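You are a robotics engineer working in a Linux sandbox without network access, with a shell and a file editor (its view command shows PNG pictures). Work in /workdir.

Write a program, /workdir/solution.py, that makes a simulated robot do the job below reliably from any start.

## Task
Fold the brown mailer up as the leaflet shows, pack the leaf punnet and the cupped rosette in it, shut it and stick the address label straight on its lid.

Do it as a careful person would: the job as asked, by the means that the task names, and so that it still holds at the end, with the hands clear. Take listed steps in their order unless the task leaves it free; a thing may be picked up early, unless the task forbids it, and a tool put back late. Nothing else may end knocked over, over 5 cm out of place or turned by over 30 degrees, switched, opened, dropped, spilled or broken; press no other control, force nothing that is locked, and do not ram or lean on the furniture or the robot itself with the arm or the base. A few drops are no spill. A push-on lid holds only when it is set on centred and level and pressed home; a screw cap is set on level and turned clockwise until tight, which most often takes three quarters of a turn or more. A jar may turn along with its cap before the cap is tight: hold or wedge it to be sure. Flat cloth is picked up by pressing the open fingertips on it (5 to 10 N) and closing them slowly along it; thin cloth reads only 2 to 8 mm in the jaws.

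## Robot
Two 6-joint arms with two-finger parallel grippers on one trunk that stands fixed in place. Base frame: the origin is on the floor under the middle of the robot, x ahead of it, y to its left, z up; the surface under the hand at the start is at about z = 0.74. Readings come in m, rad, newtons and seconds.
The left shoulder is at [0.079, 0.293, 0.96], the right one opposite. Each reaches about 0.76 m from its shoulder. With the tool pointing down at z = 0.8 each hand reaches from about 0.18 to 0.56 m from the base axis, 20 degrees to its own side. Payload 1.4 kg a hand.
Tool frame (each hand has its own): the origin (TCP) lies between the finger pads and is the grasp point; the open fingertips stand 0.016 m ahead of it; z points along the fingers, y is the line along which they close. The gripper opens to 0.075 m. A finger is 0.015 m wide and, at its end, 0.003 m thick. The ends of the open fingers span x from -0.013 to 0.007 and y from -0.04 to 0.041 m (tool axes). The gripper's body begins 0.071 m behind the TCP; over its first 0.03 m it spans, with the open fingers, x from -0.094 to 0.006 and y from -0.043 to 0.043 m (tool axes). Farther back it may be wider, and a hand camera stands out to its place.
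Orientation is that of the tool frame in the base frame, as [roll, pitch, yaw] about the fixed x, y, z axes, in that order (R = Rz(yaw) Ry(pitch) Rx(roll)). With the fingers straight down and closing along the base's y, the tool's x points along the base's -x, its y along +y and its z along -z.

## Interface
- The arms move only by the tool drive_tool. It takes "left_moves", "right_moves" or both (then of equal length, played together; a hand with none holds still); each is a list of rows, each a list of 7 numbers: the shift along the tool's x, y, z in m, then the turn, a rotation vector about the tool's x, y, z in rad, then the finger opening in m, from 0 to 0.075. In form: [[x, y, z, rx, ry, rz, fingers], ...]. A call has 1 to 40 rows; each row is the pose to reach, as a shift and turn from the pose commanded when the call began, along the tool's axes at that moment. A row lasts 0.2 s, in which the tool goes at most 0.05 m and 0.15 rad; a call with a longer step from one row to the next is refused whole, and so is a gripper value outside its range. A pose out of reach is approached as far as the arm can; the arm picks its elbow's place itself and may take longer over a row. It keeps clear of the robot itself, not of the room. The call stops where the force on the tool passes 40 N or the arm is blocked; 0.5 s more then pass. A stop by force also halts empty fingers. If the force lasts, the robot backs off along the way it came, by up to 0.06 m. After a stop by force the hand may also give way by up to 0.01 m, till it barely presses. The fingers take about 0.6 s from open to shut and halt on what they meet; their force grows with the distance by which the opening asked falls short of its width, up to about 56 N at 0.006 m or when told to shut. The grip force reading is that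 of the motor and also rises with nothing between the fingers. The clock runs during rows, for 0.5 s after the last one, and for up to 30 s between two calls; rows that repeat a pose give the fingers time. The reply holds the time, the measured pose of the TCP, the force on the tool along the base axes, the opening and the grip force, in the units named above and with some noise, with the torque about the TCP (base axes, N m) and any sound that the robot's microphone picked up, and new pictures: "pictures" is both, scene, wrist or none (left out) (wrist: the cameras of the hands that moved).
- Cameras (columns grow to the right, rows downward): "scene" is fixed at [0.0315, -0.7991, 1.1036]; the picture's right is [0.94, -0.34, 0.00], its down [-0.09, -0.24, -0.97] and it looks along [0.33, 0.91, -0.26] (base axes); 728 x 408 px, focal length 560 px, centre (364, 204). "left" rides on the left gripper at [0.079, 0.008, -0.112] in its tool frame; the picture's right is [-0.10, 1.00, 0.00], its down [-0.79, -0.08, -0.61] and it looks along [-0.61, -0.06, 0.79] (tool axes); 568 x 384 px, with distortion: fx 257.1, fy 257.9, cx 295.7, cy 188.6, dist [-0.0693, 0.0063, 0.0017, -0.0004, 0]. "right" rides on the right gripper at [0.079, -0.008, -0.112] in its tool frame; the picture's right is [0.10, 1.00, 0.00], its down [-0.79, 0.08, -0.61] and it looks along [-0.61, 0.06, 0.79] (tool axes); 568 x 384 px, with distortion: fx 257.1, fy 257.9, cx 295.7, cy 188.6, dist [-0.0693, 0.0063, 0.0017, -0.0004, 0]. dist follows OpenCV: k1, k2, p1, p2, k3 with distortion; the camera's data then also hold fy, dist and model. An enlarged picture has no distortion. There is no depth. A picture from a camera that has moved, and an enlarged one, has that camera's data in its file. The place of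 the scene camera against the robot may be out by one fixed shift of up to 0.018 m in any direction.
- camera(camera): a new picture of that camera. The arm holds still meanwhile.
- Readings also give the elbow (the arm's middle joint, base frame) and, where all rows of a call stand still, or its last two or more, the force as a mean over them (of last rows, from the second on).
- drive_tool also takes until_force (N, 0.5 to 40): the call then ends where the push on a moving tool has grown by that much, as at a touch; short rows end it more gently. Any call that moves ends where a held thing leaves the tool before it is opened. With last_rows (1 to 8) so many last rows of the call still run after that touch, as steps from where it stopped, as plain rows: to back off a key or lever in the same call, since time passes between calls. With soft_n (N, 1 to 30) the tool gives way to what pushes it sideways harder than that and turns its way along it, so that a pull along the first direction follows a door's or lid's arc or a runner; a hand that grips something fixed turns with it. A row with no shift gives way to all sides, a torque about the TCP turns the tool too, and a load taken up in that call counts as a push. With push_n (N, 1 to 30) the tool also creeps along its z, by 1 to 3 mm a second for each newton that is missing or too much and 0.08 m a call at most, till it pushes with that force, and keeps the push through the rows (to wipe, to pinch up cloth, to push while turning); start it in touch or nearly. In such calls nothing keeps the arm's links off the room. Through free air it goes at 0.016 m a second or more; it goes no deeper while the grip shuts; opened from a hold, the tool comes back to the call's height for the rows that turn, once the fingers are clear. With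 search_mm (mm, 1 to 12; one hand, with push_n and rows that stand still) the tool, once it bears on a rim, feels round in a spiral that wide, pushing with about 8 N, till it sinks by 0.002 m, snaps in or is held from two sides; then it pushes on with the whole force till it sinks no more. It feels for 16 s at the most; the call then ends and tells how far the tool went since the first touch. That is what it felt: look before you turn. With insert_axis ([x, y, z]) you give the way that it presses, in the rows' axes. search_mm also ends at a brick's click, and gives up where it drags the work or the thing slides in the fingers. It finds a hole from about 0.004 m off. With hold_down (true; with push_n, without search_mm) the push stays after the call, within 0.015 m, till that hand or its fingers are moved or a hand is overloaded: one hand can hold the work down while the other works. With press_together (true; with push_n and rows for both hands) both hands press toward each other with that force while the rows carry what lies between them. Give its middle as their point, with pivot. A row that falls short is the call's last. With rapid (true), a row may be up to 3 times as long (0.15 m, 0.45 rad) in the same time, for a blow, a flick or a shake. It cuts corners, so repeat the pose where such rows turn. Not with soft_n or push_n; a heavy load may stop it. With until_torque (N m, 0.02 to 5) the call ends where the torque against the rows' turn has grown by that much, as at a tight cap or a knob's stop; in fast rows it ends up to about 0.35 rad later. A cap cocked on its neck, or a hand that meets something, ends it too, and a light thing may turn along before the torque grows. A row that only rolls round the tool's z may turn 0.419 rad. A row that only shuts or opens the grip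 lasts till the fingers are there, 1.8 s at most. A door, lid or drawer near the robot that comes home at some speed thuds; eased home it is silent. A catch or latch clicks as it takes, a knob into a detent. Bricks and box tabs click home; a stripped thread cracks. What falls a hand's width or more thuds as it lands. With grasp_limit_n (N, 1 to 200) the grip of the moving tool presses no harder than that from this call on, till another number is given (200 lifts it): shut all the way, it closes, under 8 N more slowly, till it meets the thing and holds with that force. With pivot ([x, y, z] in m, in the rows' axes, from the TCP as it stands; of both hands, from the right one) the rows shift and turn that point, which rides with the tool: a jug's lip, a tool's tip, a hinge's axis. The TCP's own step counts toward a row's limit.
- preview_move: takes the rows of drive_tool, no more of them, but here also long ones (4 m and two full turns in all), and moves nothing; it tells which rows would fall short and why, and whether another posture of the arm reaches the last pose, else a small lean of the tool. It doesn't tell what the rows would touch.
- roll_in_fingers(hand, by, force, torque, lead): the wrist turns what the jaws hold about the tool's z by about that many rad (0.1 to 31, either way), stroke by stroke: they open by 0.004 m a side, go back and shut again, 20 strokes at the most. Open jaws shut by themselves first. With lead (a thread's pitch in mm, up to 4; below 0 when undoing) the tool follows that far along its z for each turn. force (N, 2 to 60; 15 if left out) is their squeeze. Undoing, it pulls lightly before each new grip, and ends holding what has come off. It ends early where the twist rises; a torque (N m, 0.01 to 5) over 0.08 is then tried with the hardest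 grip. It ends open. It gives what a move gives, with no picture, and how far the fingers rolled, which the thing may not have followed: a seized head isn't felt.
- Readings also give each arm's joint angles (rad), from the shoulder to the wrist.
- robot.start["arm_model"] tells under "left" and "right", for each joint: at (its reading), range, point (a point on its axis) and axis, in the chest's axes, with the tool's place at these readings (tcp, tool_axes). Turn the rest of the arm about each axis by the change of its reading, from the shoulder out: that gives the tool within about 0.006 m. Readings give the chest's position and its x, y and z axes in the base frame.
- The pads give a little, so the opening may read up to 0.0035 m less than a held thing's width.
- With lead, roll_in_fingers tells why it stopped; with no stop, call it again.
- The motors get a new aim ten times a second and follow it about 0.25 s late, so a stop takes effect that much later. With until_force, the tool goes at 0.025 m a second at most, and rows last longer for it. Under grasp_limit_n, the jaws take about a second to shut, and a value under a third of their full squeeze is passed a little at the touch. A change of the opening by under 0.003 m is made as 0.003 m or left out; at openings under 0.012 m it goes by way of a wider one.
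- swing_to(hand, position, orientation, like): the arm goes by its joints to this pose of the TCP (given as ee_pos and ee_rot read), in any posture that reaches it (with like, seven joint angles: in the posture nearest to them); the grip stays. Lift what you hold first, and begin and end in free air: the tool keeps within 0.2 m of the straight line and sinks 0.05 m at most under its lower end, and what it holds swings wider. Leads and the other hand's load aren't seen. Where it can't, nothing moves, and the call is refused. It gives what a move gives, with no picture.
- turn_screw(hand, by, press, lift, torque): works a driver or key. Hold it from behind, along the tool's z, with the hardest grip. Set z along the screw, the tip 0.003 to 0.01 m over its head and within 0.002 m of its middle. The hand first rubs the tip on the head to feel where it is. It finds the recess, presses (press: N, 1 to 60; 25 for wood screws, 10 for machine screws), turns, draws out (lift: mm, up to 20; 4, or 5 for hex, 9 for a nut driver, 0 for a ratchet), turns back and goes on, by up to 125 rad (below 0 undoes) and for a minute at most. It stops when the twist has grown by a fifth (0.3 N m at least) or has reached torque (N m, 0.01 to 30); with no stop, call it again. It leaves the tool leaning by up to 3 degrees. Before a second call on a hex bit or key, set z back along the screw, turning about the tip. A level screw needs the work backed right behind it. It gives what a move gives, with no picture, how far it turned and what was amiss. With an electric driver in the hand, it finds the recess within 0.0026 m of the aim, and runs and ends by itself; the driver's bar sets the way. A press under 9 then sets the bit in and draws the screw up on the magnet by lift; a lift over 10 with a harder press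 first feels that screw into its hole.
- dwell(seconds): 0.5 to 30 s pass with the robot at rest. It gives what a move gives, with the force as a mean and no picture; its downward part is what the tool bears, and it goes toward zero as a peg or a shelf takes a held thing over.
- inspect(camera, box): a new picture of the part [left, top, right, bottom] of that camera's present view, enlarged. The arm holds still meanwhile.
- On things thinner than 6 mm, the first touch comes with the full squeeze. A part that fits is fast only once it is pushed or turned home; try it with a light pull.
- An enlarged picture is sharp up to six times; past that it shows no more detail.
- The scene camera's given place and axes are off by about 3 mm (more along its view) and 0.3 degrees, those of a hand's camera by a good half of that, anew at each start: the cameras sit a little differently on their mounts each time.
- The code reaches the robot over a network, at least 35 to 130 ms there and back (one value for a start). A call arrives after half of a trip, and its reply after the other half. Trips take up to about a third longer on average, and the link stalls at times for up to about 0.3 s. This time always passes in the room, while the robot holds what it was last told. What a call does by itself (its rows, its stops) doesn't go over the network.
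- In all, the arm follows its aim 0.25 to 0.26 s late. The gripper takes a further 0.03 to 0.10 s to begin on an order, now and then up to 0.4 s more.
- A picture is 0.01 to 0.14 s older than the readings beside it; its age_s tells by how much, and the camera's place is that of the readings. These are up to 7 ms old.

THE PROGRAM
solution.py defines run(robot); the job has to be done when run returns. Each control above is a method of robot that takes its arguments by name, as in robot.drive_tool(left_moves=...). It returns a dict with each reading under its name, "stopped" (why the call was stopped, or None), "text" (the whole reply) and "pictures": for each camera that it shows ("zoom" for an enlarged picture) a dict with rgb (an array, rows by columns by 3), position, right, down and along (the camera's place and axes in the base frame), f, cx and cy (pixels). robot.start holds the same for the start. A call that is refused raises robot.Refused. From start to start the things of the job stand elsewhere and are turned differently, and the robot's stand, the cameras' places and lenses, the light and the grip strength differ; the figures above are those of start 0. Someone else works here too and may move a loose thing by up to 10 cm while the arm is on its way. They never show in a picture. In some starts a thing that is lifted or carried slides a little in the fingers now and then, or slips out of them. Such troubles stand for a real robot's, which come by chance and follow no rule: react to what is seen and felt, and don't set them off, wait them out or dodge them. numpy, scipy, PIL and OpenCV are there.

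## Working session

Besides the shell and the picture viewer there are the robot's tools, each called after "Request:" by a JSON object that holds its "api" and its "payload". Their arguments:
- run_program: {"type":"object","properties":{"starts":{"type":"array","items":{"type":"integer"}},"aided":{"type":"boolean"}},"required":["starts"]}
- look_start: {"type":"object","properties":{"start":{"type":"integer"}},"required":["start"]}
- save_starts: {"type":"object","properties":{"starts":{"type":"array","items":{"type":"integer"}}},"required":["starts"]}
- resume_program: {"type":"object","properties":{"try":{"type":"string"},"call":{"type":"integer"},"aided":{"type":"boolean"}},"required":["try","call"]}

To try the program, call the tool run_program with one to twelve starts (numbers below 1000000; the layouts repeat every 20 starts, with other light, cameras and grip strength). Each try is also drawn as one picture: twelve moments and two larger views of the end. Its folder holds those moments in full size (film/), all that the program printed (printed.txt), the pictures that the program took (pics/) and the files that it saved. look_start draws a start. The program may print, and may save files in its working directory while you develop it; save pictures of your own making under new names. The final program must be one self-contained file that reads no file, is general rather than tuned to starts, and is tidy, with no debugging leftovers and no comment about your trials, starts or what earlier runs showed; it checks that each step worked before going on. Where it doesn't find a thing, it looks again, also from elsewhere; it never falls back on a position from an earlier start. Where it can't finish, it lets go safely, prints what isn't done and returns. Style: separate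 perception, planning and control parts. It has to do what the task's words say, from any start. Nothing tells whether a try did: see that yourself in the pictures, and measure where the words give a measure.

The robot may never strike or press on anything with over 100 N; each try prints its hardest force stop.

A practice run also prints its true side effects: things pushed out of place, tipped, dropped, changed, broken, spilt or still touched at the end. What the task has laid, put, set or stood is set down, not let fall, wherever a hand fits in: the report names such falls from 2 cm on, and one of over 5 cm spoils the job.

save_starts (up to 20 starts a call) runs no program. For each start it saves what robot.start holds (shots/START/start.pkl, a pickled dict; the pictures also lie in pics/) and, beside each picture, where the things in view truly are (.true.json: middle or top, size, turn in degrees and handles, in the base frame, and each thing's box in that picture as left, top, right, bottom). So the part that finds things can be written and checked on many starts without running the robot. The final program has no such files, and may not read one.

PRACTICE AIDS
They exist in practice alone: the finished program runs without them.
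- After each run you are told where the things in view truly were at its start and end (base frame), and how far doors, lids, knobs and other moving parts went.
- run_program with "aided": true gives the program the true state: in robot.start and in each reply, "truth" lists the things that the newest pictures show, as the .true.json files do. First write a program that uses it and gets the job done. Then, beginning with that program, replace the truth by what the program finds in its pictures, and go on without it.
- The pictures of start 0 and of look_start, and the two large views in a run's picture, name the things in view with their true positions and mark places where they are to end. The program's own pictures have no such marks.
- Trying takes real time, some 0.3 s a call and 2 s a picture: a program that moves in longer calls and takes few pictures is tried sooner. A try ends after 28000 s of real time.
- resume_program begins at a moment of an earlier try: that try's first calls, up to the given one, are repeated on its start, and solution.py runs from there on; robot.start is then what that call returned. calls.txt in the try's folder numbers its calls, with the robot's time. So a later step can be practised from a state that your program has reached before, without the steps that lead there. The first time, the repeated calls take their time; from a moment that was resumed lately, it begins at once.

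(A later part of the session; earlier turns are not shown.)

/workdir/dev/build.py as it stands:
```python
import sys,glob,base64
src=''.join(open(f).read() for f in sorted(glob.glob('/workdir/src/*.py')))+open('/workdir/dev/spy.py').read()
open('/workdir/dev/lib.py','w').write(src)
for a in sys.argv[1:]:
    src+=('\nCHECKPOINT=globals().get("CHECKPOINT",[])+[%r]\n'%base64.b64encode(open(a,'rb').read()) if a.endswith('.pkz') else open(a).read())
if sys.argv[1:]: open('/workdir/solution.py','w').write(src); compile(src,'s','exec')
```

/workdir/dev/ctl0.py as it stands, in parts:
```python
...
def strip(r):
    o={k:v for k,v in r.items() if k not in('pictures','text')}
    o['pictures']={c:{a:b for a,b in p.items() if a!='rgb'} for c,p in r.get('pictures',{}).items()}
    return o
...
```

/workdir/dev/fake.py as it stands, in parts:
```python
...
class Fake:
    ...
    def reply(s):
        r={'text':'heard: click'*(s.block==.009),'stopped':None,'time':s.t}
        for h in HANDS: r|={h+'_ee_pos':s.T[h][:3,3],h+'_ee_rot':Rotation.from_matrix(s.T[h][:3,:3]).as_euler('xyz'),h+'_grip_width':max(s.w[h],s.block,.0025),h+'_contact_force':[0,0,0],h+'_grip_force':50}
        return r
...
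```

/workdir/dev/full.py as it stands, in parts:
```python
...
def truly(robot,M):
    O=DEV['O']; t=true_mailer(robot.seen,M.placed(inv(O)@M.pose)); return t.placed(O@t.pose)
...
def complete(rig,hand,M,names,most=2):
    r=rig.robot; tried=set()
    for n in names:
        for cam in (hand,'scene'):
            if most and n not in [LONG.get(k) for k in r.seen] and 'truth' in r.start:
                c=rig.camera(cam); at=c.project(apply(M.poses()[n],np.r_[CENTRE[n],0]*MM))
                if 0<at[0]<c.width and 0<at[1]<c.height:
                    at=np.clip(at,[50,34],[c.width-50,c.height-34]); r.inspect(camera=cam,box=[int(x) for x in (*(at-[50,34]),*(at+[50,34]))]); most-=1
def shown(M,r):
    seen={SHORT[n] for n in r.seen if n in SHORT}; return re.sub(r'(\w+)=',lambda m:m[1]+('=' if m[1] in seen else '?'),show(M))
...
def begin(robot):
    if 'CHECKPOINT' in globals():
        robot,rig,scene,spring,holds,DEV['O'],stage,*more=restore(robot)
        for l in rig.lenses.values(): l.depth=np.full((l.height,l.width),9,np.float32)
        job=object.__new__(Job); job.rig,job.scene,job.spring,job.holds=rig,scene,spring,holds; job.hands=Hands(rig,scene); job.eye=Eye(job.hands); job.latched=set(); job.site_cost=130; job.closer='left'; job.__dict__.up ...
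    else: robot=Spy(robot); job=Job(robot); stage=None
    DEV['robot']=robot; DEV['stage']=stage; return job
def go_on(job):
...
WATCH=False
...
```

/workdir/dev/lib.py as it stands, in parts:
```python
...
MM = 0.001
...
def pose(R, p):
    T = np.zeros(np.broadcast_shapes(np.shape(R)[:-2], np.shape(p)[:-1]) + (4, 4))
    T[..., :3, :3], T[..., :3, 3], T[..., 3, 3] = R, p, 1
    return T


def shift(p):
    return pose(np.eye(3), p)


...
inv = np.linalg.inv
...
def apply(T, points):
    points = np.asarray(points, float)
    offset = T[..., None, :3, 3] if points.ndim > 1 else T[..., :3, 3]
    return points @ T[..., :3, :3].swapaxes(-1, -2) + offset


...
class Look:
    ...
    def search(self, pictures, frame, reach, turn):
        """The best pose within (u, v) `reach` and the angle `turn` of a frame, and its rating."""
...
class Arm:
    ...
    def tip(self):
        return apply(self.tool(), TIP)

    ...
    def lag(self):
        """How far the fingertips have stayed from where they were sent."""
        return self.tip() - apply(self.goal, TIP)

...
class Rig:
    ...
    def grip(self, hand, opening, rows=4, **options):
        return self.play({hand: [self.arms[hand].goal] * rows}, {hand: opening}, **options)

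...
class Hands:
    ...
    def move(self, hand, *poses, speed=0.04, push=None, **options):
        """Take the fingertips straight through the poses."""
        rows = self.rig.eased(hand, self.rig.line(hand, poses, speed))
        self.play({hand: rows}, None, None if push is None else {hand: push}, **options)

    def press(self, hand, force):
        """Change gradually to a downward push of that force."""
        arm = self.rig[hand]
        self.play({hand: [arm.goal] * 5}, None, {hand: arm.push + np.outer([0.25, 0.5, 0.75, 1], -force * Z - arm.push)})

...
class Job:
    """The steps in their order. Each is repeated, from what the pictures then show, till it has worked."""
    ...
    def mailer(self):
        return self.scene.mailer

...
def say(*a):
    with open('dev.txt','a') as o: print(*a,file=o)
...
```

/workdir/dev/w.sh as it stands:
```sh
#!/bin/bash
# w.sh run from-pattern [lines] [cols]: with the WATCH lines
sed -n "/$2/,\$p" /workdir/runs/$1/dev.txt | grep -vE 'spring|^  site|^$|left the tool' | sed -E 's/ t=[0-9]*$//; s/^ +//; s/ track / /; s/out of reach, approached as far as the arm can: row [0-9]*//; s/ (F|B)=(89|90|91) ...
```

Request:
{"api": "resume_program", "payload": {"try": "117_start40", "call": 328, "aided": true}}

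```text
start 40: the program ran to its end; ended at 1819 s after 422 calls; force stops 0; side effects: post box front is still touched; picture: runs/121_start40/film.png
truly, at the start (base frame, m): brown mailer middle [0.26, -0.028, 0.741], turned -127.0 degrees; leaf punnet middle [0.474, 0.295, 0.76], turned 32.0 degrees; brown mailer inside top [0.263, -0.03, 0.743], turned -127.0 degrees; cupped rosette middle [0.421, 0.38, 0.763], turned 32.0 degrees; address label middle [0.339, -0.344, 0.815], turned -90.0 degrees; brown mailer back wall middle [0.324, -0.077, 0.741], turned to -0.0 degrees (shut 90.0, open 0.0); brown mailer left front ear middle [0.258, 0.101, 0.741], turned to -0.0 degrees (shut 90.0, open 0.0); brown mailer left wall top middle [0.35, 0.092, 0.741], turned to -0.0 degrees (shut 90.0, open 0.0); brown mailer left inner wall middle [0.371, 0.119, 0.741], turned to -0.0 degrees (shut 90.0, open 0.0); brown mailer left outer wall middle [0.329, 0.064, 0.741], turned to -0.0 degrees (shut 90.0, open 0.0); brown mailer right back ear middle [0.262, -0.156, 0.741], turned to 0.0 degrees (shut 90.0, open 0.0); brown mailer right outer wall middle [0.19, -0.12, 0.741], turned to -0.0 degrees (shut 90.0, open 0.0); brown mailer front wall middle [0.196, 0.02, 0.741], turned to 0.0 degrees (shut 90.0, open 0.0); brown mailer left back ear middle [0.384, 0.005, 0.741], turned to 0.0 degrees (shut 90.0, open 0.0); brown mailer lid middle [0.387, -0.124, 0.741], turned to -0.0 degrees (shut 90.0, open 0.0); brown mailer right wall top middle [0.169, -0.147, 0.741], turned to -0.0 degrees (shut 90.0, open 0.0)
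truly, at the end (base frame, m): brown mailer middle [0.424, -0.004, 0.742], turned -77.0 degrees; leaf punnet middle [0.474, 0.295, 0.76], turned 32.0 degrees; brown mailer inside top [0.428, -0.003, 0.743], turned -77.0 degrees; cupped rosette middle [0.421, 0.38, 0.763], turned 32.0 degrees; address label middle [0.339, -0.344, 0.815], turned -90.0 degrees; brown mailer right front ear middle [0.399, -0.114, 0.771], turned to -1.1 degrees (shut 90.0, open 0.0); brown mailer front wall middle [0.376, -0.016, 0.773], turned to 89.2 degrees (shut 90.0, open 0.0); brown mailer left lid wing middle [0.453, 0.1, 0.851], turned to -1.4 degrees (shut 90.0, open 0.0); brown mailer left inner wall middle [0.402, 0.088, 0.808], turned to 72.5 degrees (shut 90.0, open 0.0); brown mailer right outer wall middle [0.451, -0.116, 0.742], turned to 0.5 degrees (shut 90.0, open 0.0); brown mailer tuck flap middle [0.474, 0.008, 0.927], turned to 0.9 degrees (shut 90.0, open 0.0); brown mailer left wall top middle [0.395, 0.116, 0.794], turned to 35.4 degrees (shut 90.0, open 0.0); brown mailer lid middle [0.474, 0.008, 0.852], turned to 1.3 degrees (shut 90.0, open 0.0); brown mailer back wall middle [0.473, 0.008, 0.773], turned to 88.1 degrees (shut 90.0, open 0.0); brown mailer right back ear middle [0.5, -0.089, 0.771], turned to -12.3 degrees (shut 90.0, open 0.0); brown mailer right lid wing middle [0.496, -0.084, 0.851], turned to 0.2 degrees (shut 90.0, open 0.0)
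truly, parts that move: brown mailer back wall turns from 90 (shut) to 0 (open) degrees: -0 at the start, -0 to 92.8 on the way, 88.1 at the end; brown mailer left front ear turns from 90 (shut) to 0 (open) degrees: -0 at the start, -0 to 94.4 on the way, 88.8 at the end; brown mailer left wall top turns from 90 (shut) to 0 (open) degrees: -0 at the start, -0 to 62.4 on the way, 35.4 at the end; brown mailer left inner wall turns from 90 (shut) to 0 (open) degrees: -0 at the start, -0 to 121.2 on the way, 72.5 at the end; brown mailer left outer wall turns from 90 (shut) to 0 (open) degrees: -0 at the start, -0 to 90.5 on the way, 50.7 at the end; brown mailer right back ear turns from 90 (shut) to 0 (open) degrees: 0 at the start, -12.4 to 0 on the way, -12.3 at the end; brown mailer right outer wall turns from 90 (shut) to 0 (open) degrees: -0 at the start, -0 to 2 on the way, 0.5 at the end; brown mailer front wall turns from 90 (shut) to 0 (open) degrees: 0 at the start, 0 to 92.9 on the way, 89.2 at the end
FAILED in folding the sides Trouble('the left wall did not work')
```

```bash
cd /workdir/dev && ./w.sh 121_start40 '#328' 75 190
```

```text
#328 fold_sides 
#331 roll left
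#331 bring right (390 -20 -80)
#332 right stroke on base cost 0.5 
#338 48,-68,44 / 48,-49,33 lag -9,11,13 w7 F=69 B=80 lo?51 lt?35 li=71 rbe=-12 (392 -48 0 -80.8) 
#356 l2 s=0.52 B=79 lo?51 lt?32 li?73 rbe=-12 (382 -24 0 -80.2) | -1.2 0.2 -0.8 0.2°   
#356 left stroke on back cost 1.0 
#364 -69,142,-10 / -68,142,-10 lag 0,-1,0 w0 B=79 lo=50 lt=35 li=71 rbe?-13 (382 -24 0 -80.2) 
#367 -65,144,-6 / -68,142,-3 lag 3,3,8 w0 F=93 B=92 L=3 lo=50 lt=35 li=71 rbe?-13 (381 -24 3 -79.6) tilt u0 v-3 
#369 -98,179,-35 / -100,175,-30 lag 2,2,5 w0 lo?50 lt?35 li=71 rbe=-12 (381 -24 -0 -79.6) 
#372 l2 s=0.54 lo?50 lt?32 li?74 rbe=-12 (381 -24 0 -79.7) | -1.4 0.9 -0.6 0.2° lw+3   
#372 left stroke on left inner cost 24.3 {'left wing': 3, 'command': 144}
#376 -135,-4,-4 / -131,-8,-2 lag -2,3,4 w54 lo=90 lt=35 li=72 rbe?-13 (381 -23 -0 -79.6) 
#378 -131,-5,-2 / -131,-8,-2 lag 1,3,0 w46 lt=39 li=80 rbe?-13 (381 -24 0 -80.0) 
#380 -201,-8,-4 / -198,-6,-3 lag -1,-2,-1 w45 B=88 lt=44 rbe?-13 (381 -24 0 -80.0) 
#382 -202,-8,-2 / -198,-5,-3 lag -6,-3,-4 w36 B=88 lt=52 li=112 rbe=-12 (381 -24 -0 -80.0) 
#384 -201,-4,-1 / -197,-5,-2 lag 3,1,0 w18 B=88 lt=55 li=114 rbe=-12 (381 -24 -0 -80.0) 
flat w8.6 moved 0.3 calls 1
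flat w8.6 moved -0.4 calls 1
flat w8.6 moved -0.3 calls 1
#407 left stroke on base cost 7.9 
#409 -77,-9,69 / -80,-10,65 lag 4,0,4 w0 B=88 lo=51 lt=39 li=82 rbe?-13 (381 -23 -0 -79.6) 
#411 -80,-23,101 / -80,-25,100 lag 1,2,1 w0 B=88 lo=50 lt=35 li=72 rbe?-13 (381 -23 0 -79.6) 
#422 l4 s=0.54 B=88 lo?50 lt=35 li=72 rbe=-12 (381 -23 -0 -79.5) | -1.8 1.2 -1.0 0.2°  
#422 roll left
#422 bring right (415 -0 -75)
#433 l2 s=0.55 B=84 lo?50 lt?35 li=72 rbe=-12 (416 -1 0 -75.6) | -0.9 0.9 -0.5 0.2°  
#433 left stroke on back cost 0.9 
#441 -71,140,-8 / -68,142,-10 lag -2,-3,-1 w0 B=84 lo=50 lt=35 li=72 rbe?-12 (416 -1 0 -75.9) 
#444 -71,139,-3 / -68,142,-3 lag -2,2,2 w0 F=92 B=93 lo=50 lt=35 li=72 rbe?-12 (416 -1 2 -75.7) tilt u0 v-2 
#446 -103,175,-31 / -100,175,-30 lag -3,-1,1 w0 B=88 lo?50 lt?35 li=72 rbe=-12 (416 -1 -0 -75.5) 
#449 l2 s=0.55 B=88 lo?50 lt?36 li?71 rbe=-12 (416 -1 0 -75.8) | -0.6 1.6 -0.4 0.4°  
#449 left stroke on left inner cost 4.5 
#454 -136,-4,-4 / -131,-8,-2 lag -2,3,5 w54 B=88 lo=90 lt=35 li=72 rbe?-12 (416 -1 -0 -75.9) 
#456 -132,-4,-2 / -131,-8,-2 lag 0,4,1 w46 B=88 lt=38 li=80 rbe?-12 (416 -1 0 -76.0) 
#458 -201,-6,-4 / -198,-6,-3 lag -2,-1,-2 w46 B=88 lt=44 rbe?-12 (416 -1 0 -76.0) 
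#460 -202,-7,-1 / -198,-5,-3 lag -8,-3,-4 w38 B=88 lt=52 li=112 rbe=-12 (416 -1 -0 -76.0) 
#462 -201,-4,-1 / -197,-5,-2 lag 2,0,0 w18 B=88 lt=55 li=114 rbe=-12 (416 -1 0 -76.0) 
flat w8.2 moved -0.2 calls 1
flat w8.2 moved -0.7 calls 1
flat w8.2 moved -0.0 calls 1
#485 left stroke on base cost 0.9 
#487 -79,-10,68 / -80,-10,65 lag 3,0,3 w0 B=88 lo=49 lt=39 li=82 rbe?-12 (417 -1 -0 -76.0) 
#489 -81,-23,99 / -80,-25,100 lag 1,2,-1 w0 B=88 lo=49 lt=35 li=72 rbe?-12 (417 -1 -0 -76.0) 
#498 l3 s=0.51 B=88 lo?49 lt=35 li=72 rbe=-12 (417 -1 0 -76.1) | -1.2 0.6 -0.6 0.4°    
#498 roll left
#498 left stroke on back cost 0.6 
#505 -70,140,-10 / -68,142,-10 lag -1,-2,-1 w0 B=88 lo=49 lt=35 li=72 rbe?-12 (417 -2 0 -76.1) 
#508 -70,138,-7 / -68,142,-3 lag -0,4,3 w0 F=93 B=93 lo=49 lt=35 li=72 rbe?-12 (417 -2 3 -76.0) tilt u-0 v-4 
#510 -101,175,-32 / -100,175,-30 lag 1,0,1 w0 B=88 lo?49 lt?35 li=72 rbe=-12 (417 -2 -0 -76.0) 
#513 l2 s=0.56 B=88 lo?49 lt?36 li?72 rbe=-12 (417 -2 -0 -76.0) | -1.2 0.8 -0.4 0.3°   
#513 left stroke on left inner cost 4.4 
#517 -136,-3,-4 / -131,-8,-2 lag -2,4,5 w54 B=88 lo=90 lt=35 li=72 rbe?-12 (417 -2 -0 -76.0) 
#519 -132,-3,-2 / -131,-8,-2 lag 1,4,1 w45 B=88 lt=38 li=80 rbe?-12 (417 -2 0 -76.1) 
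#521 -201,-7,-4 / -198,-6,-3 lag -1,-2,-2 w45 B=88 lt=44 rbe?-12 (417 -2 -0 -76.1) 
#523 -202,-8,-1 / -198,-5,-3 lag -8,-3,-5 w37 B=88 lt=52 li=113 rbe=-12 (417 -2 -0 -76.1) 
#525 -202,-6,-1 / -197,-5,-2 lag 3,-1,-1 w18 B=88 lt=55 li=114 rbe=-12 (417 -2 0 -76.1) 
flat w8.2 moved 0.3 calls 1
flat w8.2 moved -0.9 calls 1
flat w8.2 moved 0.3 calls 1
#548 left stroke on base cost 0.9 
#550 -79,-10,68 / -80,-10,65 lag 3,0,3 w0 B=88 lo=49 lt=39 li=82 rbe?-12 (418 -2 -0 -76.2) 
#552 -80,-24,100 / -80,-25,100 lag 2,2,-0 w0 B=88 lo=49 lt=35 li=72 rbe?-12 (418 -2 0 -76.2) 
#561 l3 s=0.53 B=88 lo?49 lt=35 li=72 rbe=-12 (418 -2 -0 -76.1) | -1.1 0.7 -0.5 0.3°    
#561 roll left
#561 left stroke on back cost 0.7 
#570 -70,141,-11 / -68,142,-10 lag -1,-1,-0 w0 B=88 lo=49 lt=35 li=72 rbe?-12 (418 -2 -0 -76.1) 
#573 -70,139,-7 / -68,142,-3 lag -1,5,3 w0 F=93 B=93 lo=49 lt=35 li=72 rbe?-12 (418 -2 3 -76.1) tilt u-0 v-3 
#575 -102,176,-33 / -100,175,-30 lag -1,2,2 w0 B=88 lo?48 lt?35 li=72 rbe=-12 (418 -2 -0 -76.1) 
#578 l2 s=0.56 B=88 lo?48 lt?37 li?71 rbe=-12 (418 -2 -0 -76.1) | -1.3 1.0 -0.4 0.4°   
#578 left stroke on left inner cost 4.3 
#582 -136,-4,-4 / -131,-8,-2 lag -2,3,5 w54 B=88 lo=90 lt=35 li=72 rbe?-12 (418 -2 -0 -76.1) 
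#584 -131,-5,-2 / -131,-8,-2 lag 1,4,0 w46 B=88 lt=38 li=80 rbe?-12 (418 -3 0 -76.5) 
#586 -204,-8,-4 / -198,-6,-3 lag -1,-2,-3 w47 B=88 lt=44 rbe?-12 (418 -3 0 -76.4) 
#588 -203,-8,-1 / -198,-5,-3 lag -6,-4,-4 w37 B=88 lt=51 li=112 rbe=-12 (418 -3 0 -76.4) 
```

```bash
cd /workdir/dev && python3 lg.py 121_start40 384 409 | cut -c1-260; cat lg.py; python3 q34.py 117 | cut -c1-220
```

```text
384 inspect {camera: left, box: 4}
385 {right: 5} | r 346,-88,800 F -1,0,14 w2.3 g56.2
386 {left: 6, grasp_limit_n: 45} | l 357,47,777 F -2,1,1 w8.6 g41.9
387 {left: 3, grasp_limit_n: 9} | l 357,47,777 F -2,1,2 w12.5 g0.2
388 {left: 8} | l 357,47,777 F -2,1,1 w8.6 g29.9
389 {left: 8} | l 354,47,774 F -2,-1,22 w8.6 g29.3
390 {left: 5} | l 357,48,776 F -2,-0,13 w8.6 g29.8
391 {left: 4, grasp_limit_n: 200} | l 356,46,777 F 0,-0,-0 w12.5 g0.5
392 {left: 5} | l 358,46,778 F 0,-0,-2 w12.5 g0.6
393 {left: 6, grasp_limit_n: 45} | l 357,47,778 F 1,-1,-1 w8.6 g41.0
394 {left: 3, grasp_limit_n: 9} | l 358,47,779 F 1,-1,-2 w12.5 g0.2
395 {left: 8} | l 357,47,779 F 0,-1,0 w8.6 g31.2
396 {left: 9} | l 353,48,773 F -2,0,26 w8.6 g32.1
397 {left: 5} | l 357,47,776 F -4,1,13 w8.6 g31.0
398 {left: 4, grasp_limit_n: 200} | l 356,47,778 F -0,-0,-0 w12.5 g0.3
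399 {left: 5} | l 358,46,778 F 1,-0,-2 w12.5 g0.2
400 {left: 6, grasp_limit_n: 45} | l 358,48,778 F -0,-2,-2 w8.6 g42.7
401 {left: 3, grasp_limit_n: 9} | l 358,46,779 F -0,-2,-3 w12.5 g0.9
402 {left: 8} | l 358,48,779 F 1,-1,-1 w8.6 g20.7
403 {left: 9} | l 351,49,768 F -1,-1,25 w9.0 g23.1
404 {left: 5} | l 357,48,772 F -3,-0,10 w8.6 g21.3
405 {left: 4, grasp_limit_n: 200} | l 356,47,773 F 0,-0,1 w12.9 g0.0
406 {left: 5} | l 358,46,777 F -0,-1,-2 w12.9 g0.9
407 {left: 4} | l 360,45,780 F 1,-1,-2 w30.0 g0.3
408 {left: 27} | l 349,41,822 F -1,1,19 w0.0 g40.0
409 inspect {camera: left, box: 4}
import sys,re
# lg.py run a b : concise view of the calls a..b
t=open(f'/workdir/runs/{sys.argv[1]}/log.txt').read(); a,b=int(sys.argv[2]),int(sys.argv[3])
for m in re.finditer(r'^#(\d+) (.*?)(?=^#\d+ |\Z)',t,re.S|re.M):
    if a<=int(m[1])<=b:
        L=m[2].split('\n'); d=dict(l.split(': ',1) for l in L[1:] if ': ' in l)
        hs=[h for h in('left','right') if h+'_moves' in L[0] or len(sys.argv)>4]
        f=lambda k,s=1000:','.join('%.0f'%(x*s) for x in eval(d[k])) if k in d else ''
        print(m[1],L[0].replace('drive_tool ','').replace('_moves','').replace("'",'')[:50],*[f"| {h[0]} {f(h+'_ee_pos')} F {f(h+'_contact_force',1)} w{float(d.get(h+'_grip_width',0))*1000:.1f} g{d.get(h+'_grip_force')}" for h in hs],*[l[:90] for l in L[1:] if re.search('heard|stopped|short',l)])
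117_start41 312 l no flat ['TROUBLE the front wall is not between the fingers']
117_start41 498 r no flat []
117_start42 366 r no flat []
117_start45 369 r no flat []
117_start46 464 r no flat []
117_start49 571 r no flat []
117_start51 512 l no flat []
117_start52 406 r no flat []
117_start56 382 r no flat []
117_start40 269 l 1st click -     B79 F91 lt 69 69 63 63 li 106 pt -197,4,-1 lag 3,1,3 flat 8.6 8.6 8.6
117_start40 328 l 1st click -     B79 F91 lt 37 43 53 55 li 114 pt -201,-3,0 lag 2,1,0 flat 8.2 8.2 8.2
117_start40 377 l 1st click -     B79 F91 lt 37 40 51 54 li 115 pt -201,-5,1 lag 2,0,1 flat 8.2 8.2 8.2
117_start40 426 l 1st click -     B79 F91 lt 38 42 53 55 li 115 pt -201,-5,1 lag 1,0,1 flat 8.2 8.2 8.2
117_start40 475 l 1st click -     B80 F91 lt 38 42 53 55 li 115 pt -201,-5,0 lag 2,0,1 flat 8.2 8.2 8.2
117_start40 522 l 1st click -     B80 F91 lt 38 42 52 55 li 116 pt -203,-4,0 lag 1,1,-1 flat 8.2 8.2 8.2
117_start41 345 l 1st click -     B84 F89 lt 79 90 87 91 li 7 pt -163,-8,-3 lag 4,-4,44 flat 0.0
117_start48 257 l 1st click -     B80 F91 lt 64 70 76 74 li 90 pt -196,3,0 lag 8,0,3 flat 8.7 8.6 8.5
117_start48 341 l 1st click -     B81 F91 lt 44 49 56 60 li 109 pt -201,-8,-1 lag 2,-3,-1 flat 8.4 8.4 8.4
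117_start48 386 l 1st click -     B81 F91 lt 44 49 57 61 li 109 pt -201,-8,-2 lag 3,-3,-1 flat 8.5 8.4 8.4
117_start48 433 l 1st click -     B81 F91 lt 44 50 57 61 li 109 pt -202,-6,-1 lag 1,-1,-1 flat 8.4 8.4 8.4
117_start48 478 l 1st click -     B81 F91 lt 44 50 58 61 li 109 pt -202,-6,-1 lag 1,-1,-1 flat 8.4 8.5 8.5
117_start48 523 l 1st click -     B81 F91 lt 44 49 58 61 li 109 pt -202,-6,-1 lag 2,-2,-1 flat 8.4 8.5 8.5
117_start49 311 l 1st click -     B85 F89 lt 88 82 95 80 li 90 pt -197,-4,-2 lag 4,-2,2 flat 8.6 8.6 8.6
117_start49 370 l 1st click -     B84 F88 lt 51 60 69 72 li 97 pt -199,-5,-3 lag 3,-0,1 flat 8.6 8.6 8.6
117_start49 417 l 1st click -     B85 F88 lt 50 59 69 72 li 98 pt -200,-4,-3 lag 4,1,0 flat 8.6 8.6 8.6
117_start45 265 l 1st click     1 B83 F90 lt 85 91 91 75 li 90 pt -197,1,-3 lag 4,-0,2 flat 8.5
117_start56 255 l 1st click     1 B82 F89 lt 84 87 87 76 li 90 pt -195,0,-2 lag 2,0,3 flat 8.5
117_start41 398 l 1st click     2 B85 F89 lt 93 94 96 70 li 109 pt -193,-1,-6 lag 0,3,6 flat 8.7 8.7
117_start52 257 l 1st click     3 B83 F88 lt 88 89 91 76 li 103 pt -198,-14,-5 lag 0,0,-0 flat 8.6 8.6 8.6
117_start42 247 l 1st click ridge B82 F90 lt 85 86 89 83 li 90 pt -194,-10,0 lag 7,0,4 flat 8.6 8.6 8.6
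117_start46 330 l 1st click ridge B84 F90 lt 88 92 92 90 li 90 pt -195,-6,0 lag 7,-2,3 flat 8.6 8.8 8.8
117_start49 464 l 1st click ridge B85 F88 lt 50 60 70 73 li 98 pt -201,-8,-3 lag 3,-3,-1 flat 8.6 8.6 8.6
117_start50 313 l 1st click ridge B81 F90 lt 86 78 90 78 li 90 pt -195,-4,-2 lag 10,1,3 flat 8.8 8.6 8.6
117_start51 384 r 1st click ridge B84 F88 lt 92 92 94 77 li 90 pt 199,-2,-2 lag -3,-1,0 flat 8.5 8.5 8.8
117_start50 477 r 2nd click     0 B90 F90 lt 95 98 98 79 li 100 pt 198,-2,-5 lag 0,0,-1 flat 8.8
0 second sides at once
```

```bash
cd /workdir/dev && cat ../src/b_box.py | sed -n 1,62p; cat spy.py | sed -n 1,33p; cat q34.py
```

```text
# ======================================================================
# The mailer: panels on creases. Its frame has u to the right, v toward the lid and w up.
# ======================================================================

BACKING = 0.03
RIDGE, WALL_WIDTH = 0.08, 0.0098
LID_TOP = 63.5


class Panel:
    """A panel of the blank: its outline when flat, and the crease on which it folds up (given in mm)."""

    def __init__(self, parent, crease, outward, outline):
        self.parent = parent
        self.outward = np.array([*outward, 0.0])
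        self.axis = np.cross(self.outward, Z)
        self.crease = self.outward * crease * MM
        self.outline = np.c_[np.array(outline) * MM, np.zeros(len(outline))]
        self.slab, self.thick_slab = Slab(self.outline, CARD), Slab(self.outline, CARD + BACKING)

    def fold(self, angle):
        R = from_rotvec(self.axis * angle)
        return pose(R, self.crease - R @ self.crease)


def mirrored(half):
    return [*half, *((-u, v) for u, v in half[::-1])]


PANELS = {
    "base": Panel(None, 0, (0, 1), mirrored([(83.3, -49), (83.3, 49)])),
    "front": Panel("base", 49, (0, -1), mirrored([(80, -49), (80, -112.9), (11.5, -112.9), (8, -104)])),
    "back": Panel("base", 49, (0, 1), mirrored([(80, 49), (80, 112.9), (72.3, 112.9), (72.3, 111.6)])),
    "lid": Panel("back", 111.6, (0, 1), mirrored([(72.2, 111.6), (72.2, 206.4)])),
    "tuck": Panel("lid", 206.4, (0, 1), mirrored([(67.6, 206.4), (67.6, 245), (66.2, 251), (61.4, 258.6),
                                                  (54, 263.7), (48, 265)]))}
SIDE = {"left": -1, "right": 1}
for side_name, side_sign in SIDE.items():
    for part, holder, place, corners in (
            ("outer", "base", 83.3, [(83.3, -50.6), (147.6, -50.6), (147.6, 50.6), (83.3, 50.6)]),
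            ("top", side_name + " outer", 146.3, [(146.3, -46.5), (153.1, -46.5), (153.1, 46.5), (146.3, 46.5)]),
            ("inner", side_name + " top", 153.1, [(153.1, -46.5), (214.6, -43.7), (214.6, 43.7), (153.1, 46.5)]),
            ("front ear", "front", 80, [(80, -53.3), (80, -110.2), (100.3, -109.3), (125.1, -94.6), (125.1, -56.9),
                                        (121.3, -53.3)]),
            ("back ear", "back", 80, [(80, 53.3), (121.3, 53.3), (125.1, 56.9), (125.1, 94.6), (100.3, 109.3),
                                      (80, 110.2)]),
            ("wing", "lid", 72.2, [(72.2, 116.4), (81, 117.1), (90.6, 120.7), (106, 131.8), (126.3, 155.8),
                                   (126.3, 182.1), (72.2, 201.4)])):
        PANELS[f"{side_name} {part}"] = Panel(holder, place, (side_sign, 0), [(side_sign * u, v) for u, v in corners])
CREASES = list(PANELS)[1:]


def family(name):
    """A panel and all that hang on it."""
    return [name, *(member for child, panel in PANELS.items() if panel.parent == name for member in family(child))]


def side_parts(side):
    return family(side + " outer")


import pickle,base64,zlib
np.set_printoptions(precision=2,suppress=True,linewidth=170)
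def say(*a):
    with open('dev.txt','a') as o: print(*a,file=o)
class Spy:
    def __init__(s,robot,calls=0): s._r=robot; s.calls=calls; s.start=robot.start; s.Refused=robot.Refused; s.truth={}; s.seen={}
    def __getattr__(s,n):
        f=getattr(s._r,n)
        def g(**k):
            r=f(**k); s.calls+=1
            with open('log.txt','a') as o: o.write(f"#{s.calls} {n} { {a:(len(b) if isinstance(b,list) else b) for a,b in k.items()} }\n"+'\n'.join(l for l in r['text'].split('\n') if 'truth' not in l)[:1500]+'\n')
            if r.get('truth') and r.get('pictures'): s.truth={t['name'].replace('brown mailer ',''):t for t in r['truth']}; s.seen.update(s.truth)
            if r.get('stopped') or 'short' in r['text']: say('  !!',s.calls,r.get('stopped'),[l[:200] for l in r['text'].split('\n') if 'short' in l])
            for l in r['text'].split('\n'):
                if 'sound' in l or 'click' in l or 'thud' in l or 'heard' in l: say('  ~~',s.calls,l[:150])
            return r
        return g
def _plain(o):
    if isinstance(o,Spy): return None
    if type(o).__module__==Spy.__module__: return ('@',type(o).__name__,{k:_plain(v) for k,v in o.__dict__.items() if k!='reply'})
    if isinstance(o,dict): return {k:_plain(v) for k,v in o.items()}
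    if isinstance(o,(list,tuple)): return type(o)(_plain(v) for v in o)
    return o
def _rich(o):
    if isinstance(o,tuple) and len(o)==3 and isinstance(o[0],str) and o[0]=='@':
        x=object.__new__(globals()[o[1]]); x.__dict__.update({k:_rich(v) for k,v in o[2].items()}); return x
    if isinstance(o,dict): return {k:_rich(v) for k,v in o.items()}
    if isinstance(o,(list,tuple)): return type(o)(_rich(v) for v in o)
    return o
def keep(name,o): open(name+'.pkz','wb').write(zlib.compress(pickle.dumps(_plain(o)),1))
def fetch(f): return _rich(pickle.loads(zlib.decompress(open(f,'rb').read())))
def checkpoint(robot,name,*o): keep('ck_'+name,(robot.calls,o)); print('checkpoint',name,'call',robot.calls)
import re,sys,glob
rows=[]
for run in sys.argv[1:]:
  for d in sorted(glob.glob(f'/workdir/runs/{run}_start*')):
    t=open(d+'/dev.txt').read(); latched=0
    for blk in re.split(r'(?m)^(?=#\d+ )',t):
        m=re.match(r'#(\d+) roll (\w)',blk)
        if not m: continue
        s=m[2]; L=blk.splitlines(); fl=[i for i,l in enumerate(L) if 'flat w' in l]
        if not fl: print(d[-11:],m[1],s,'no flat',[l.strip()[:60] for l in L if 'TROUBLE' in l]); continue
        W=[l for l in L[:fl[0]] if re.match(r' +#\d+ \S+ / ',l)]
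        g=lambda l,k:(re.search(' '+k+r'[=?](-?\d+)',l) or [0,'90'])[1]
        ck=[i for i,l in enumerate(L) if 'click' in l]
        when='-' if not ck else 'ridge' if any('stroke on base' in l for l in L[fl[0]:ck[0]]) else sum(i<ck[0] for i in fl)
        w=W[-1]
        rows.append((latched,str(when),f"{d[-11:]} {m[1]} {s} {'2nd' if latched else '1st'} click {when:5} B{g(w,'B')} F{g(w,'F')} lt",' '.join(g(x,s+'t') for x in W[-4:]),'li',g(w,s+'i'),'pt',w.split()[1],'lag',w.split()[5],'flat',' '.join(re.search(r'w(\S+)',L[i])[1] for i in fl)))
        latched|=bool(ck)
for r in sorted(rows,key=lambda r:r[:2]):
    if not r[0] or r[1]!='1': print(*r[2:])
print(sum(r[0] and r[1]=='1' for r in rows),'second sides at once')
```

```bash
cd /workdir/dev && cat > q37.py <<'E'
import re,sys,glob
for run in sys.argv[1:]:
  for d in sorted(glob.glob(f'/workdir/runs/{run}_start*')):
    t=open(d+'/dev.txt').read(); last=''
    for blk in re.split(r'(?m)^(?=#\d+ )',t):
        m=re.match(r'#(\d+) roll (\w)',blk)
        B=lambda l:(re.search(r' B([=?]-?\d+)',l) or [0,'=?'])[1].lstrip('=')
        if m and 'flat w' in blk:
            L=blk.splitlines(); out=[]
            for l in L:
                if 'bring' in l: out.append('bring')
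                elif 'stroke on' in l: out.append('|'+l.split(' on ')[1].split()[0][0])
                elif 'flat w' in l: out.append('f')
                elif 'click' in l: out.append('CLICK')
                elif 'track' in l: out.append('t'+B(l))
                elif ' / ' in l: out.append(B(l)+('L'+re.search(r' L.(-?\d+)',l)[1] if re.search(r' L[=?]',l) else '')+('('+re.search(r'tilt (.*)',l)[1].strip().replace(' ','')+')' if 'tilt' in l else ''))
            print(d[-11:],m[2],last,' '.join(out)); break
        tr=[l for l in blk.splitlines() if 'track' in l]
        if tr: last=B(tr[-1])
E
python3 q37.py 114 117 | cut -c1-200; grep -n "ear\b" ../runs/117_start40/dev.txt | head; ./w.sh 117_start40 'set_ear left back' 42 150
```

```text
114_start23 l 85 |l 82(u1v14) ?82 ?82 82 82 82 82 f f f CLICK |b 88L-4 ?88 t88
114_start24 l 85 bring t83 |l 81(u0v17) 81 81 81 81 81 81 f CLICK |b 88 88 t89
114_start25 l 76 |l 76L4 76L4 76L4 77L4 77L4 f f f |b 77L4 77L5 t77
114_start27 r 84 bring t81 |r 80L6(u-0v18) 79L6 ?79L6 79L5 79L5 79L6 79L6 f f f |b ?80L6 80L6 t80
114_start33 r 84 |r 83(u0v14) ?83 ?83 83 83 83 83 f f f |b CLICK ?87 ?88 t88
114_start34 r 87 bring t85 |r 83(u1v13) 83 83 83 83 83 83L3 f f f |b CLICK 87 88 t89
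114_start35 r 87 bring t84 |r 82(u0v14) ?82 ?82 82 82 82 83 f f f CLICK |b ?89 ?89 t89
114_start37 r 86 bring t86 |r 84L8(u0v13) ?84L8 ?84L8 84L8 84L8 84L8 84L8 f f f |b CLICK ?88L8 ?89L8 t89
114_start38 r 80 bring |b 80L6 t80 |r 80L6 80L6 80L6 80L6 80L6 f f f |b ?80L6 ?80L5 t80
114_start39 l 86 bring t84 |b 82 t82 |l 81(u-1v14) ?80 ?81 81 81 82 82 f f f CLICK |b 88 ?89 t88
117_start40 l 84 |l 84(u3v13) ?84 87(u3v-0) 79 79 79 79 f f f |b 79 79 t79
117_start41 l 86 bring |b 84L5 t84 |l 84L5(u-0v15) 84L5 ?84L5 84L5 84L5 84L5 84L5 f t84
117_start42 l 81 |l 81L5(u-1v14) ?81L5 ?85L6 81L5 82L6 82L5 82L6 f f f |b CLICK ?87L3 ?88L3 t89
117_start45 l 88 |l 83(u0v15) ?83 ?82 83 83 83 83 f CLICK |b 89 89 t89
117_start46 l 86 bring t84 |l 83L6(u0v13) ?83L6 ?83L6 83L6 83L6 83L6 84L6 f f f |b CLICK 88L6 ?88L6 t89
117_start48 l 87 bring t85 |b 81 t81 |l 80(u-2v10) ?80 ?80 80 80 80 80 f f f |b 80 ?81 t81
117_start49 l 85 |l 84L5(u-1v12) ?84L5 84L5 84L5 84L5 84L5 85L5 f f f |b 84L5 84L5 t84
117_start50 l 87 bring t85 |b 82 t82 |l 81(u-2v11) ?81 ?81 81 81 81 81 f f f |b CLICK ?81 ?88 t88
117_start51 r 86 bring t85 |r 84L5(u-2v18) ?84L4 ?84L4 84L4 84L4 84L4 84L4 f f f |b CLICK ?88L4 ?88L4 t89
117_start52 l 87 bring t?85 |b 84 t83 |l 82(u-0v13) ?82 ?82 82 82 83 83 f f f CLICK |b ?89 ?89 t89
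117_start56 l 87 bring t?85 |b 84 t82 |l 81(u-1v13) ?81 ?81 81 81 81 82 f CLICK |b 88L-4 88 t89
64:#213 set_ear left back t=530
71:  #228 left stroke on left back ear cost 7.0 
78:  spring left back ear top 150 rest 94.6 share 0.669
79:#249 set_ear left front t=647
80:  #249 left stroke on left front ear cost 7.0 
86:  spring left front ear top 148 rest 96.9 share 0.698
#213 set_ear left back
#213 bring right (403 -40 -80)
#213 right stroke on base cost 0.7 
#218 47,-58,47 / 48,-49,33 lag -14,21,15 w3 F=82 B=85 lbe?-13 rbe=-14 (336 32 -0 -85.9) 
#228 l2 s=0.49 B=83 lbe?-13 rbe=-14 (391 -58 0 -80.0) | -1.0 0.5 -0.6 0.2°    
#228 left stroke on left back ear cost 7.0 
#238 -117,63,-13 / -117,63,-12 lag 1,0,-0 w38 B=83 lbe=-12 rbe=-14 (391 -58 0 -80.1) 
#240 -102,78,-3 / -106,78,-2 lag 1,4,0 w26 B=83 lbe=134 rbe=-14 (390 -58 0 -80.0) 
#244 -100,79,-3 / -104,77,-2 lag 1,3,2 w14 B=88 lbe=159 rbe=-14 (391 -59 0 -80.6) 
#246 -103,107,-48 / -110,104,-45 lag 2,3,2 w38 B=84 rbe=-14 (391 -59 0 -80.1) 
#249 l2 s=0.53 B=84 rbe=-14 (391 -59 -0 -80.2) | -0.8 0.4 -0.6 0.3°    
#249 set_ear left front
#249 left stroke on left front ear cost 7.0 
#259 -114,-63,-11 / -112,-63,-12 lag -1,1,0 w38 B=84 rbe=-14 (391 -59 0 -80.1) 
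#261 -103,-77,-4 / -106,-78,-2 lag 2,-2,-0 w26 B=84 lfe=136 rbe=-14 (392 -59 0 -80.7) 
#264 -104,-76,-2 / -104,-77,-2 lag 4,-4,-1 w14 B=84 lfe=161 rbe=-14 (391 -59 0 -80.2) 
#266 -103,-104,-47 / -110,-104,-45 lag 2,-1,-0 w38 B=84 rbe=-14 (391 -59 0 -80.3) 
#269 l2 s=0.50 B=84 rbe=-14 (391 -59 0 -80.3) | -0.7 1.2 -0.3 0.2°    
#269 roll left
#272 left stroke on left inner cost 5.5 
#278 -180,-25,-40 / -203,-34,-9 lag -1,-0,0 w0 F=79 B=84 lo=6 lt=3 li=3 ro=3 rbe=-12 (384 -44 17 -80.6) tilt u3 v13 
#282 -196,1,-6 / -191,-8,-3 lag 7,-1,6 w0 F=93 B?84 lo=91 lt=9 li=8 rbe=-12 (380 -56 1 -81.4) 
#284 -188,2,-6 / -192,-8,-3 lag 1,8,6 w65 F=93 B=87 lo=91 lt=20 li=10 ro=3 rbe=-12 (386 -62 4 -85.4) tilt u3 v-0 
#286 -198,9,-4 / -198,-8,-3 lag 1,7,6 w66 F=93 B=79 lo=90 lt=69 li=23 rbe?-14 (382 -62 1 -83.0) 
#288 -197,10,-3 / -198,-6,-3 lag 8,7,27 w61 F=93 B=79 lo=90 lt=69 li=23 rbe?-14 (382 -62 0 -82.6) 
#290 -199,4,-2 / -198,-5,-3 lag -1,1,-1 w36 B=79 lt=63 rbe=-12 (382 -62 -0 -82.6) 
#292 -197,4,-1 / -197,-5,-2 lag 3,1,3 w18 B=79 lt=63 li=106 rbe=-12 (382 -62 -0 -82.6) 
flat w8.6 moved 0.5 calls 1
flat w8.6 moved -1.8 calls 1
flat w8.6 moved -0.7 calls 1
#315 left stroke on base cost 0.5 
#317 -75,-4,69 / -80,-10,65 lag 5,-3,4 w0 F=92 B=79 lo=52 lt=38 li=80 rbe=-12 (382 -59 -0 -80.7) 
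#319 -79,-14,102 / -80,-25,100 lag 1,2,2 w0 F=92 B=79 lo=52 lt=35 li=72 rbe=-12 (382 -59 0 -80.7) 
#328 l3 s=0.51 F=92 B=79 lo?52 lt=35 li=72 rbe=-12 (382 -59 0 -80.7) | -0.5 0.7 -1.0 0.4° F-3  
#328 roll left
#328 left stroke on left inner cost 2.4 
#331 -135,-5,-3 / -131,-8,-2 lag -1,3,5 w55 F=92 B=79 lo=91 lt=35 li=72 rbe?-13 (382 -59 0 -80.7) 
#333 -132,-5,-1 / -131,-8,-2 lag 1,3,2 w46 F=92 B=79 lt=37 li=79 lfe=102 rbe?-13 (382 -59 0 -80.7) 
#335 -202,-8,-4 / -198,-6,-3 lag -0,-3,-1 w46 F=92 B=79 lt=43 rbe=-12 (382 -59 0 -80.8) 
#337 -202,-7,-2 / -198,-5,-3 lag -5,-3,-3 w36 B=79 lt=53 li=110 rbe=-12 (382 -59 0 -80.8) 
#339 -201,-3,0 / -197,-5,-2 lag 2,1,0 w18 B=79 lt=55 li=114 rbe=-12 (382 -59 0 -80.8) 
flat w8.2 moved -0.7 calls 1
```

```bash
cd /workdir/dev && cat > r2.py <<'E'
USE_TRUTH=False; WATCH=0
class Enough(Exception): pass
def peek(s,side,txt):
    r=s.rig.robot; r.seen={}; a=s.rig[side]; w,g,F=a.width,a.squeeze,s.rig.reply[side+'_contact_force']
    complete(s.rig,side,s.mailer,[side+' top',side+' inner']); t=truly(r,s.mailer)
    say('   #%d'%r.calls,txt,'w%.1f g%.0f'%(w*1000,g),F,'tip',apply(inv(t.pose),a.tip())*1000,shown(t,r))
def trial(s,side,_):
    arm,across=s.rig[side],s.mailer.pose[:3,0]; clicks=s.rig.clicks
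    astride=shift(across*(across@arm.lag()))@arm.goal; w0=arm.width
    peek(s,side,'flat')
    for short,force in((0.4,16),(1.0,22),(1.6,28),(2.2,30),(1.6,32)):
        s.rig.grip(side,w0+0.004,rows=3,grasp_limit_n=200)
        s.hands.move(side,shift(0.004*Z)@astride)
        s.rig.grip(side,w0-short*MM,rows=5); say('  short',short,'w%.1f g%.0f'%(arm.width*1000,arm.squeeze))
        with contextlib.suppress(Trouble): s.hands.move(side,shift(-0.01*Z)@astride,speed=0.015,push=-force*Z)
        peek(s,side,'down %d'%force)
        s.hands.press(side,0); peek(s,side,'eased')
        if s.rig.clicks>clicks: break
    raise Enough()
def run(robot):
    job=begin(robot)
    Job.stroke_down=trial
    go_on(job)
E
python3 build.py full.py r2.py ../runs/117_start40/ck_0328.pkz
```

```text
(no output)
```

Request:
{"api": "resume_program", "payload": {"try": "117_start40", "call": 328, "aided": true}}

```text
start 40: the program ran to its end; ended at 1006 s after 85 calls; force stops 0; side effects: post box front is still touched; post box left side is still touched; post box left inner is still touched; picture: runs/122_start40/film.png
truly, at the start (base frame, m): brown mailer middle [0.26, -0.028, 0.741], turned -127.0 degrees; leaf punnet middle [0.474, 0.295, 0.76], turned 32.0 degrees; brown mailer inside top [0.263, -0.03, 0.743], turned -127.0 degrees; cupped rosette middle [0.421, 0.38, 0.763], turned 32.0 degrees; address label middle [0.339, -0.344, 0.815], turned -90.0 degrees; brown mailer back wall middle [0.324, -0.077, 0.741], turned to -0.0 degrees (shut 90.0, open 0.0); brown mailer left front ear middle [0.258, 0.101, 0.741], turned to -0.0 degrees (shut 90.0, open 0.0); brown mailer left wall top middle [0.35, 0.092, 0.741], turned to -0.0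 degrees (shut 90.0, open 0.0); brown mailer left inner wall middle [0.371, 0.119, 0.741], turned to -0.0 degrees (shut 90.0, open 0.0); brown mailer left outer wall middle [0.329, 0.064, 0.741], turned to -0.0 degrees (shut 90.0, open 0.0); brown mailer right back ear middle [0.262, -0.156, 0.741], turned to 0.0 degrees (shut 90.0, open 0.0); brown mailer right outer wall middle [0.19, -0.12, 0.741], turned to -0.0 degrees (shut 90.0, open 0.0); brown mailer front wall middle [0.196, 0.02, 0.741], turned to 0.0 degrees (shut 90.0, open 0.0); brown mailer left back ear middle [0.384, 0.005, 0.741], turned to 0.0 degrees (shut 90.0, open 0.0); brown mailer lid middle [0.387, -0.124, 0.741], turned to -0.0 degrees (shut 90.0, open 0.0); brown mailer right wall top middle [0.169, -0.147, 0.741], turned to -0.0 degrees (shut 90.0, open 0.0)
truly, at the end (base frame, m): brown mailer middle [0.387, -0.029, 0.741], turned -80.0 degrees; brown mailer inside top [0.391, -0.028, 0.743], turned -80.0 degrees; address label middle [0.339, -0.344, 0.815], turned -90.0 degrees; brown mailer left inner wall middle [0.373, 0.047, 0.777], turned to 118.7 degrees (shut 90.0, open 0.0); brown mailer left outer wall middle [0.372, 0.053, 0.773], turned to 90.4 degrees (shut 90.0, open 0.0); brown mailer left front ear middle [0.345, 0.045, 0.772], turned to 89.9 degrees (shut 90.0, open 0.0); brown mailer left wall top middle [0.373, 0.049, 0.806], turned to 61.0 degrees (shut 90.0, open 0.0); brown mailer left back ear middle [0.401, 0.055, 0.772], turned to 89.9 degrees (shut 90.0, open 0.0); brown mailer front wall middle [0.338, -0.038, 0.773], turned to 89.1 degrees (shut 90.0, open 0.0); brown mailer right front ear middle [0.356, -0.138, 0.771], turned to -1.3 degrees (shut 90.0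, open 0.0); brown mailer left lid wing middle [0.422, 0.074, 0.851], turned to -1.5 degrees (shut 90.0, open 0.0); brown mailer right outer wall middle [0.407, -0.142, 0.742], turned to 0.7 degrees (shut 90.0, open 0.0); brown mailer back wall middle [0.436, -0.02, 0.773], turned to 88.3 degrees (shut 90.0, open 0.0); brown mailer right back ear middle [0.458, -0.119, 0.771], turned to -12.4 degrees (shut 90.0, open 0.0); brown mailer right lid wing middle [0.455, -0.113, 0.851], turned to 0.2 degrees (shut 90.0, open 0.0); brown mailer lid middle [0.438, -0.02, 0.852], turned to 0.7 degrees (shut 90.0, open 0.0)
truly, parts that move: brown mailer back wall turns from 90 (shut) to 0 (open) degrees: -0 at the start, -0 to 92.8 on the way, 88.3 at the end; brown mailer left front ear turns from 90 (shut) to 0 (open) degrees: -0 at the start, -0 to 94.5 on the way, 89.9 at the end; brown mailer left wall top turns from 90 (shut) to 0 (open) degrees: -0 at the start, -0 to 62.5 on the way, 61 at the end; brown mailer left inner wall turns from 90 (shut) to 0 (open) degrees: -0 at the start, -0 to 120.5 on the way, 118.7 at the end; brown mailer left outer wall turns from 90 (shut) to 0 (open) degrees: -0 at the start, -0 to 90.5 on the way, 90.4 at the end; brown mailer right back ear turns from 90 (shut) to 0 (open) degrees: 0 at the start, -12.4 to 0 on the way, -12.4 at the end; brown mailer right outer wall turns from 90 (shut) to 0 (open) degrees: -0 at the start, -0 to 2 on the way, 0.7 at the end; brown mailer front wall turns from 90 (shut) to 0 (open) degrees: 0 at the start, 0 to 92.9 on the way, 89.1 at the end
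FAILED in folding the sides Enough()
```

```bash
cd /workdir/dev && d=$(ls -d ../runs/*_start40 | tail -1) && echo $d && grep -A40 'flat w' $d/dev.txt | sed -E 's/ [rl][fb]e[=?]-?[0-9]+//g' | cut -c1-190 | head -32
```

```text
../runs/122_start40
  flat w8.6 moved -0.5 calls 1
   #374 flat w8.6 g41 [-1.2, 0.3, 0.5] tip [-81.21  -4.22  19.75] F=89 B=88 lt=59 li=121 (383 -29 -0 -80.1)
  !! 377 stopped in row 5 (left hand): the held thing left the tool; the commanded pose is now the measured one []
  short 0.4 w8.2 g48
   #380 down 16 w8.2 g47 [-0.5, 0.1, 24.3] tip [-81.01  -5.8   20.19] F=89 B=88 lt=60 li=120 (383 -29 -0 -80.0)
   #382 eased w8.2 g48 [-3.1, -0.7, 14.3] tip [-81.96  -4.66  20.62] F=89 B=88 lt=60 li=120 (383 -29 -0 -80.0)
  short 1.0 w8.6 g22
   #387 down 22 w9.0 g23 [-1.5, 0.0, 25.6] tip [-81.4   -5.87  16.31] F=89 B=88 lt=62 li=118 (383 -29 -0 -79.9)
   #389 eased w8.6 g22 [-2.3, 1.7, 11.7] tip [-81.74  -4.31  16.46] F=89 B=88 lt=63 li=117 (383 -29 -0 -79.9)
  short 1.6 w8.6 g27
  !! 393 None ["left hand out of reach, approached as far as the arm can: row 3 (row 3: the arm would meet the robot's body; short by 0.016 m and 0.052 rad)"]
   #395 down 28 w8.6 g28 [-1.2, -0.9, 4.3] tip [-81.7   -5.12  22.09] F=89 B=88 lt=60 li=119 (383 -29 -0 -79.7)
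   #397 eased w8.6 g27 [-0.8, 0.2, 1.2] tip [-81.82  -4.59  22.44] F=89 B=88 lt=60 li=119 (383 -29 -0 -79.7)
  short 2.2 w8.6 g28
  !! 401 None ["left hand out of reach, approached as far as the arm can: row 4 (row 4: the arm would meet the robot's body; short by 0.033 m and 0.087 rad)"]
   #403 down 30 w8.6 g29 [-1.1, -0.2, 2.6] tip [-80.98  -5.82  22.82] F=89 B=88 lt=60 li=119 (383 -28 -0 -79.6)
   #405 eased w8.6 g28 [0.1, 1.5, 1.3] tip [-80.78  -5.68  23.05] F=89 B=88 lt=60 li=119 (383 -28 -0 -79.6)
  short 1.6 w8.6 g18
  !! 409 None ["left hand out of reach, approached as far as the arm can: row 4 (row 4: the arm would meet the robot's body; short by 0.029 m and 0.087 rad)"]
   #411 down 32 w8.6 g20 [-1.3, 0.1, 4.1] tip [-81.77  -4.37  22.63] F=89 B=88 lt=61 li=119 (383 -28 -0 -79.6)
   #413 eased w8.6 g19 [0.2, 0.1, 1.1] tip [-81.69  -4.02  22.96] F=89 B=88 lt=61 li=119 (383 -28 -0 -79.6)
Traceback (most recent call last):
  File "solution.py", line 3318, in go_on
    DEV['stage']=n; stages[n]()
                    ~~~~~~~~~^^
  File "solution.py", line 3300, in g
    try: return f(s,*a)
                ~^^^^^^
  File "solution.py", line 2760, in fold_sides
    self.repeat(f"the {side} wall", lambda: side in self.latched, partial(self.roll, side), side_parts(side))
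    ~~~~~~~~~~~^^^^^^^^^^^^^^^^^^^^^^^^^^^^^^^^^^^^^^^^^^^^^^^^^^^^^^^^^^^^^^^^^^^^^^^^^^^^^^^^^^^^^^^^^^^^^^
  File "solution.py", line 2555, in repeat
```

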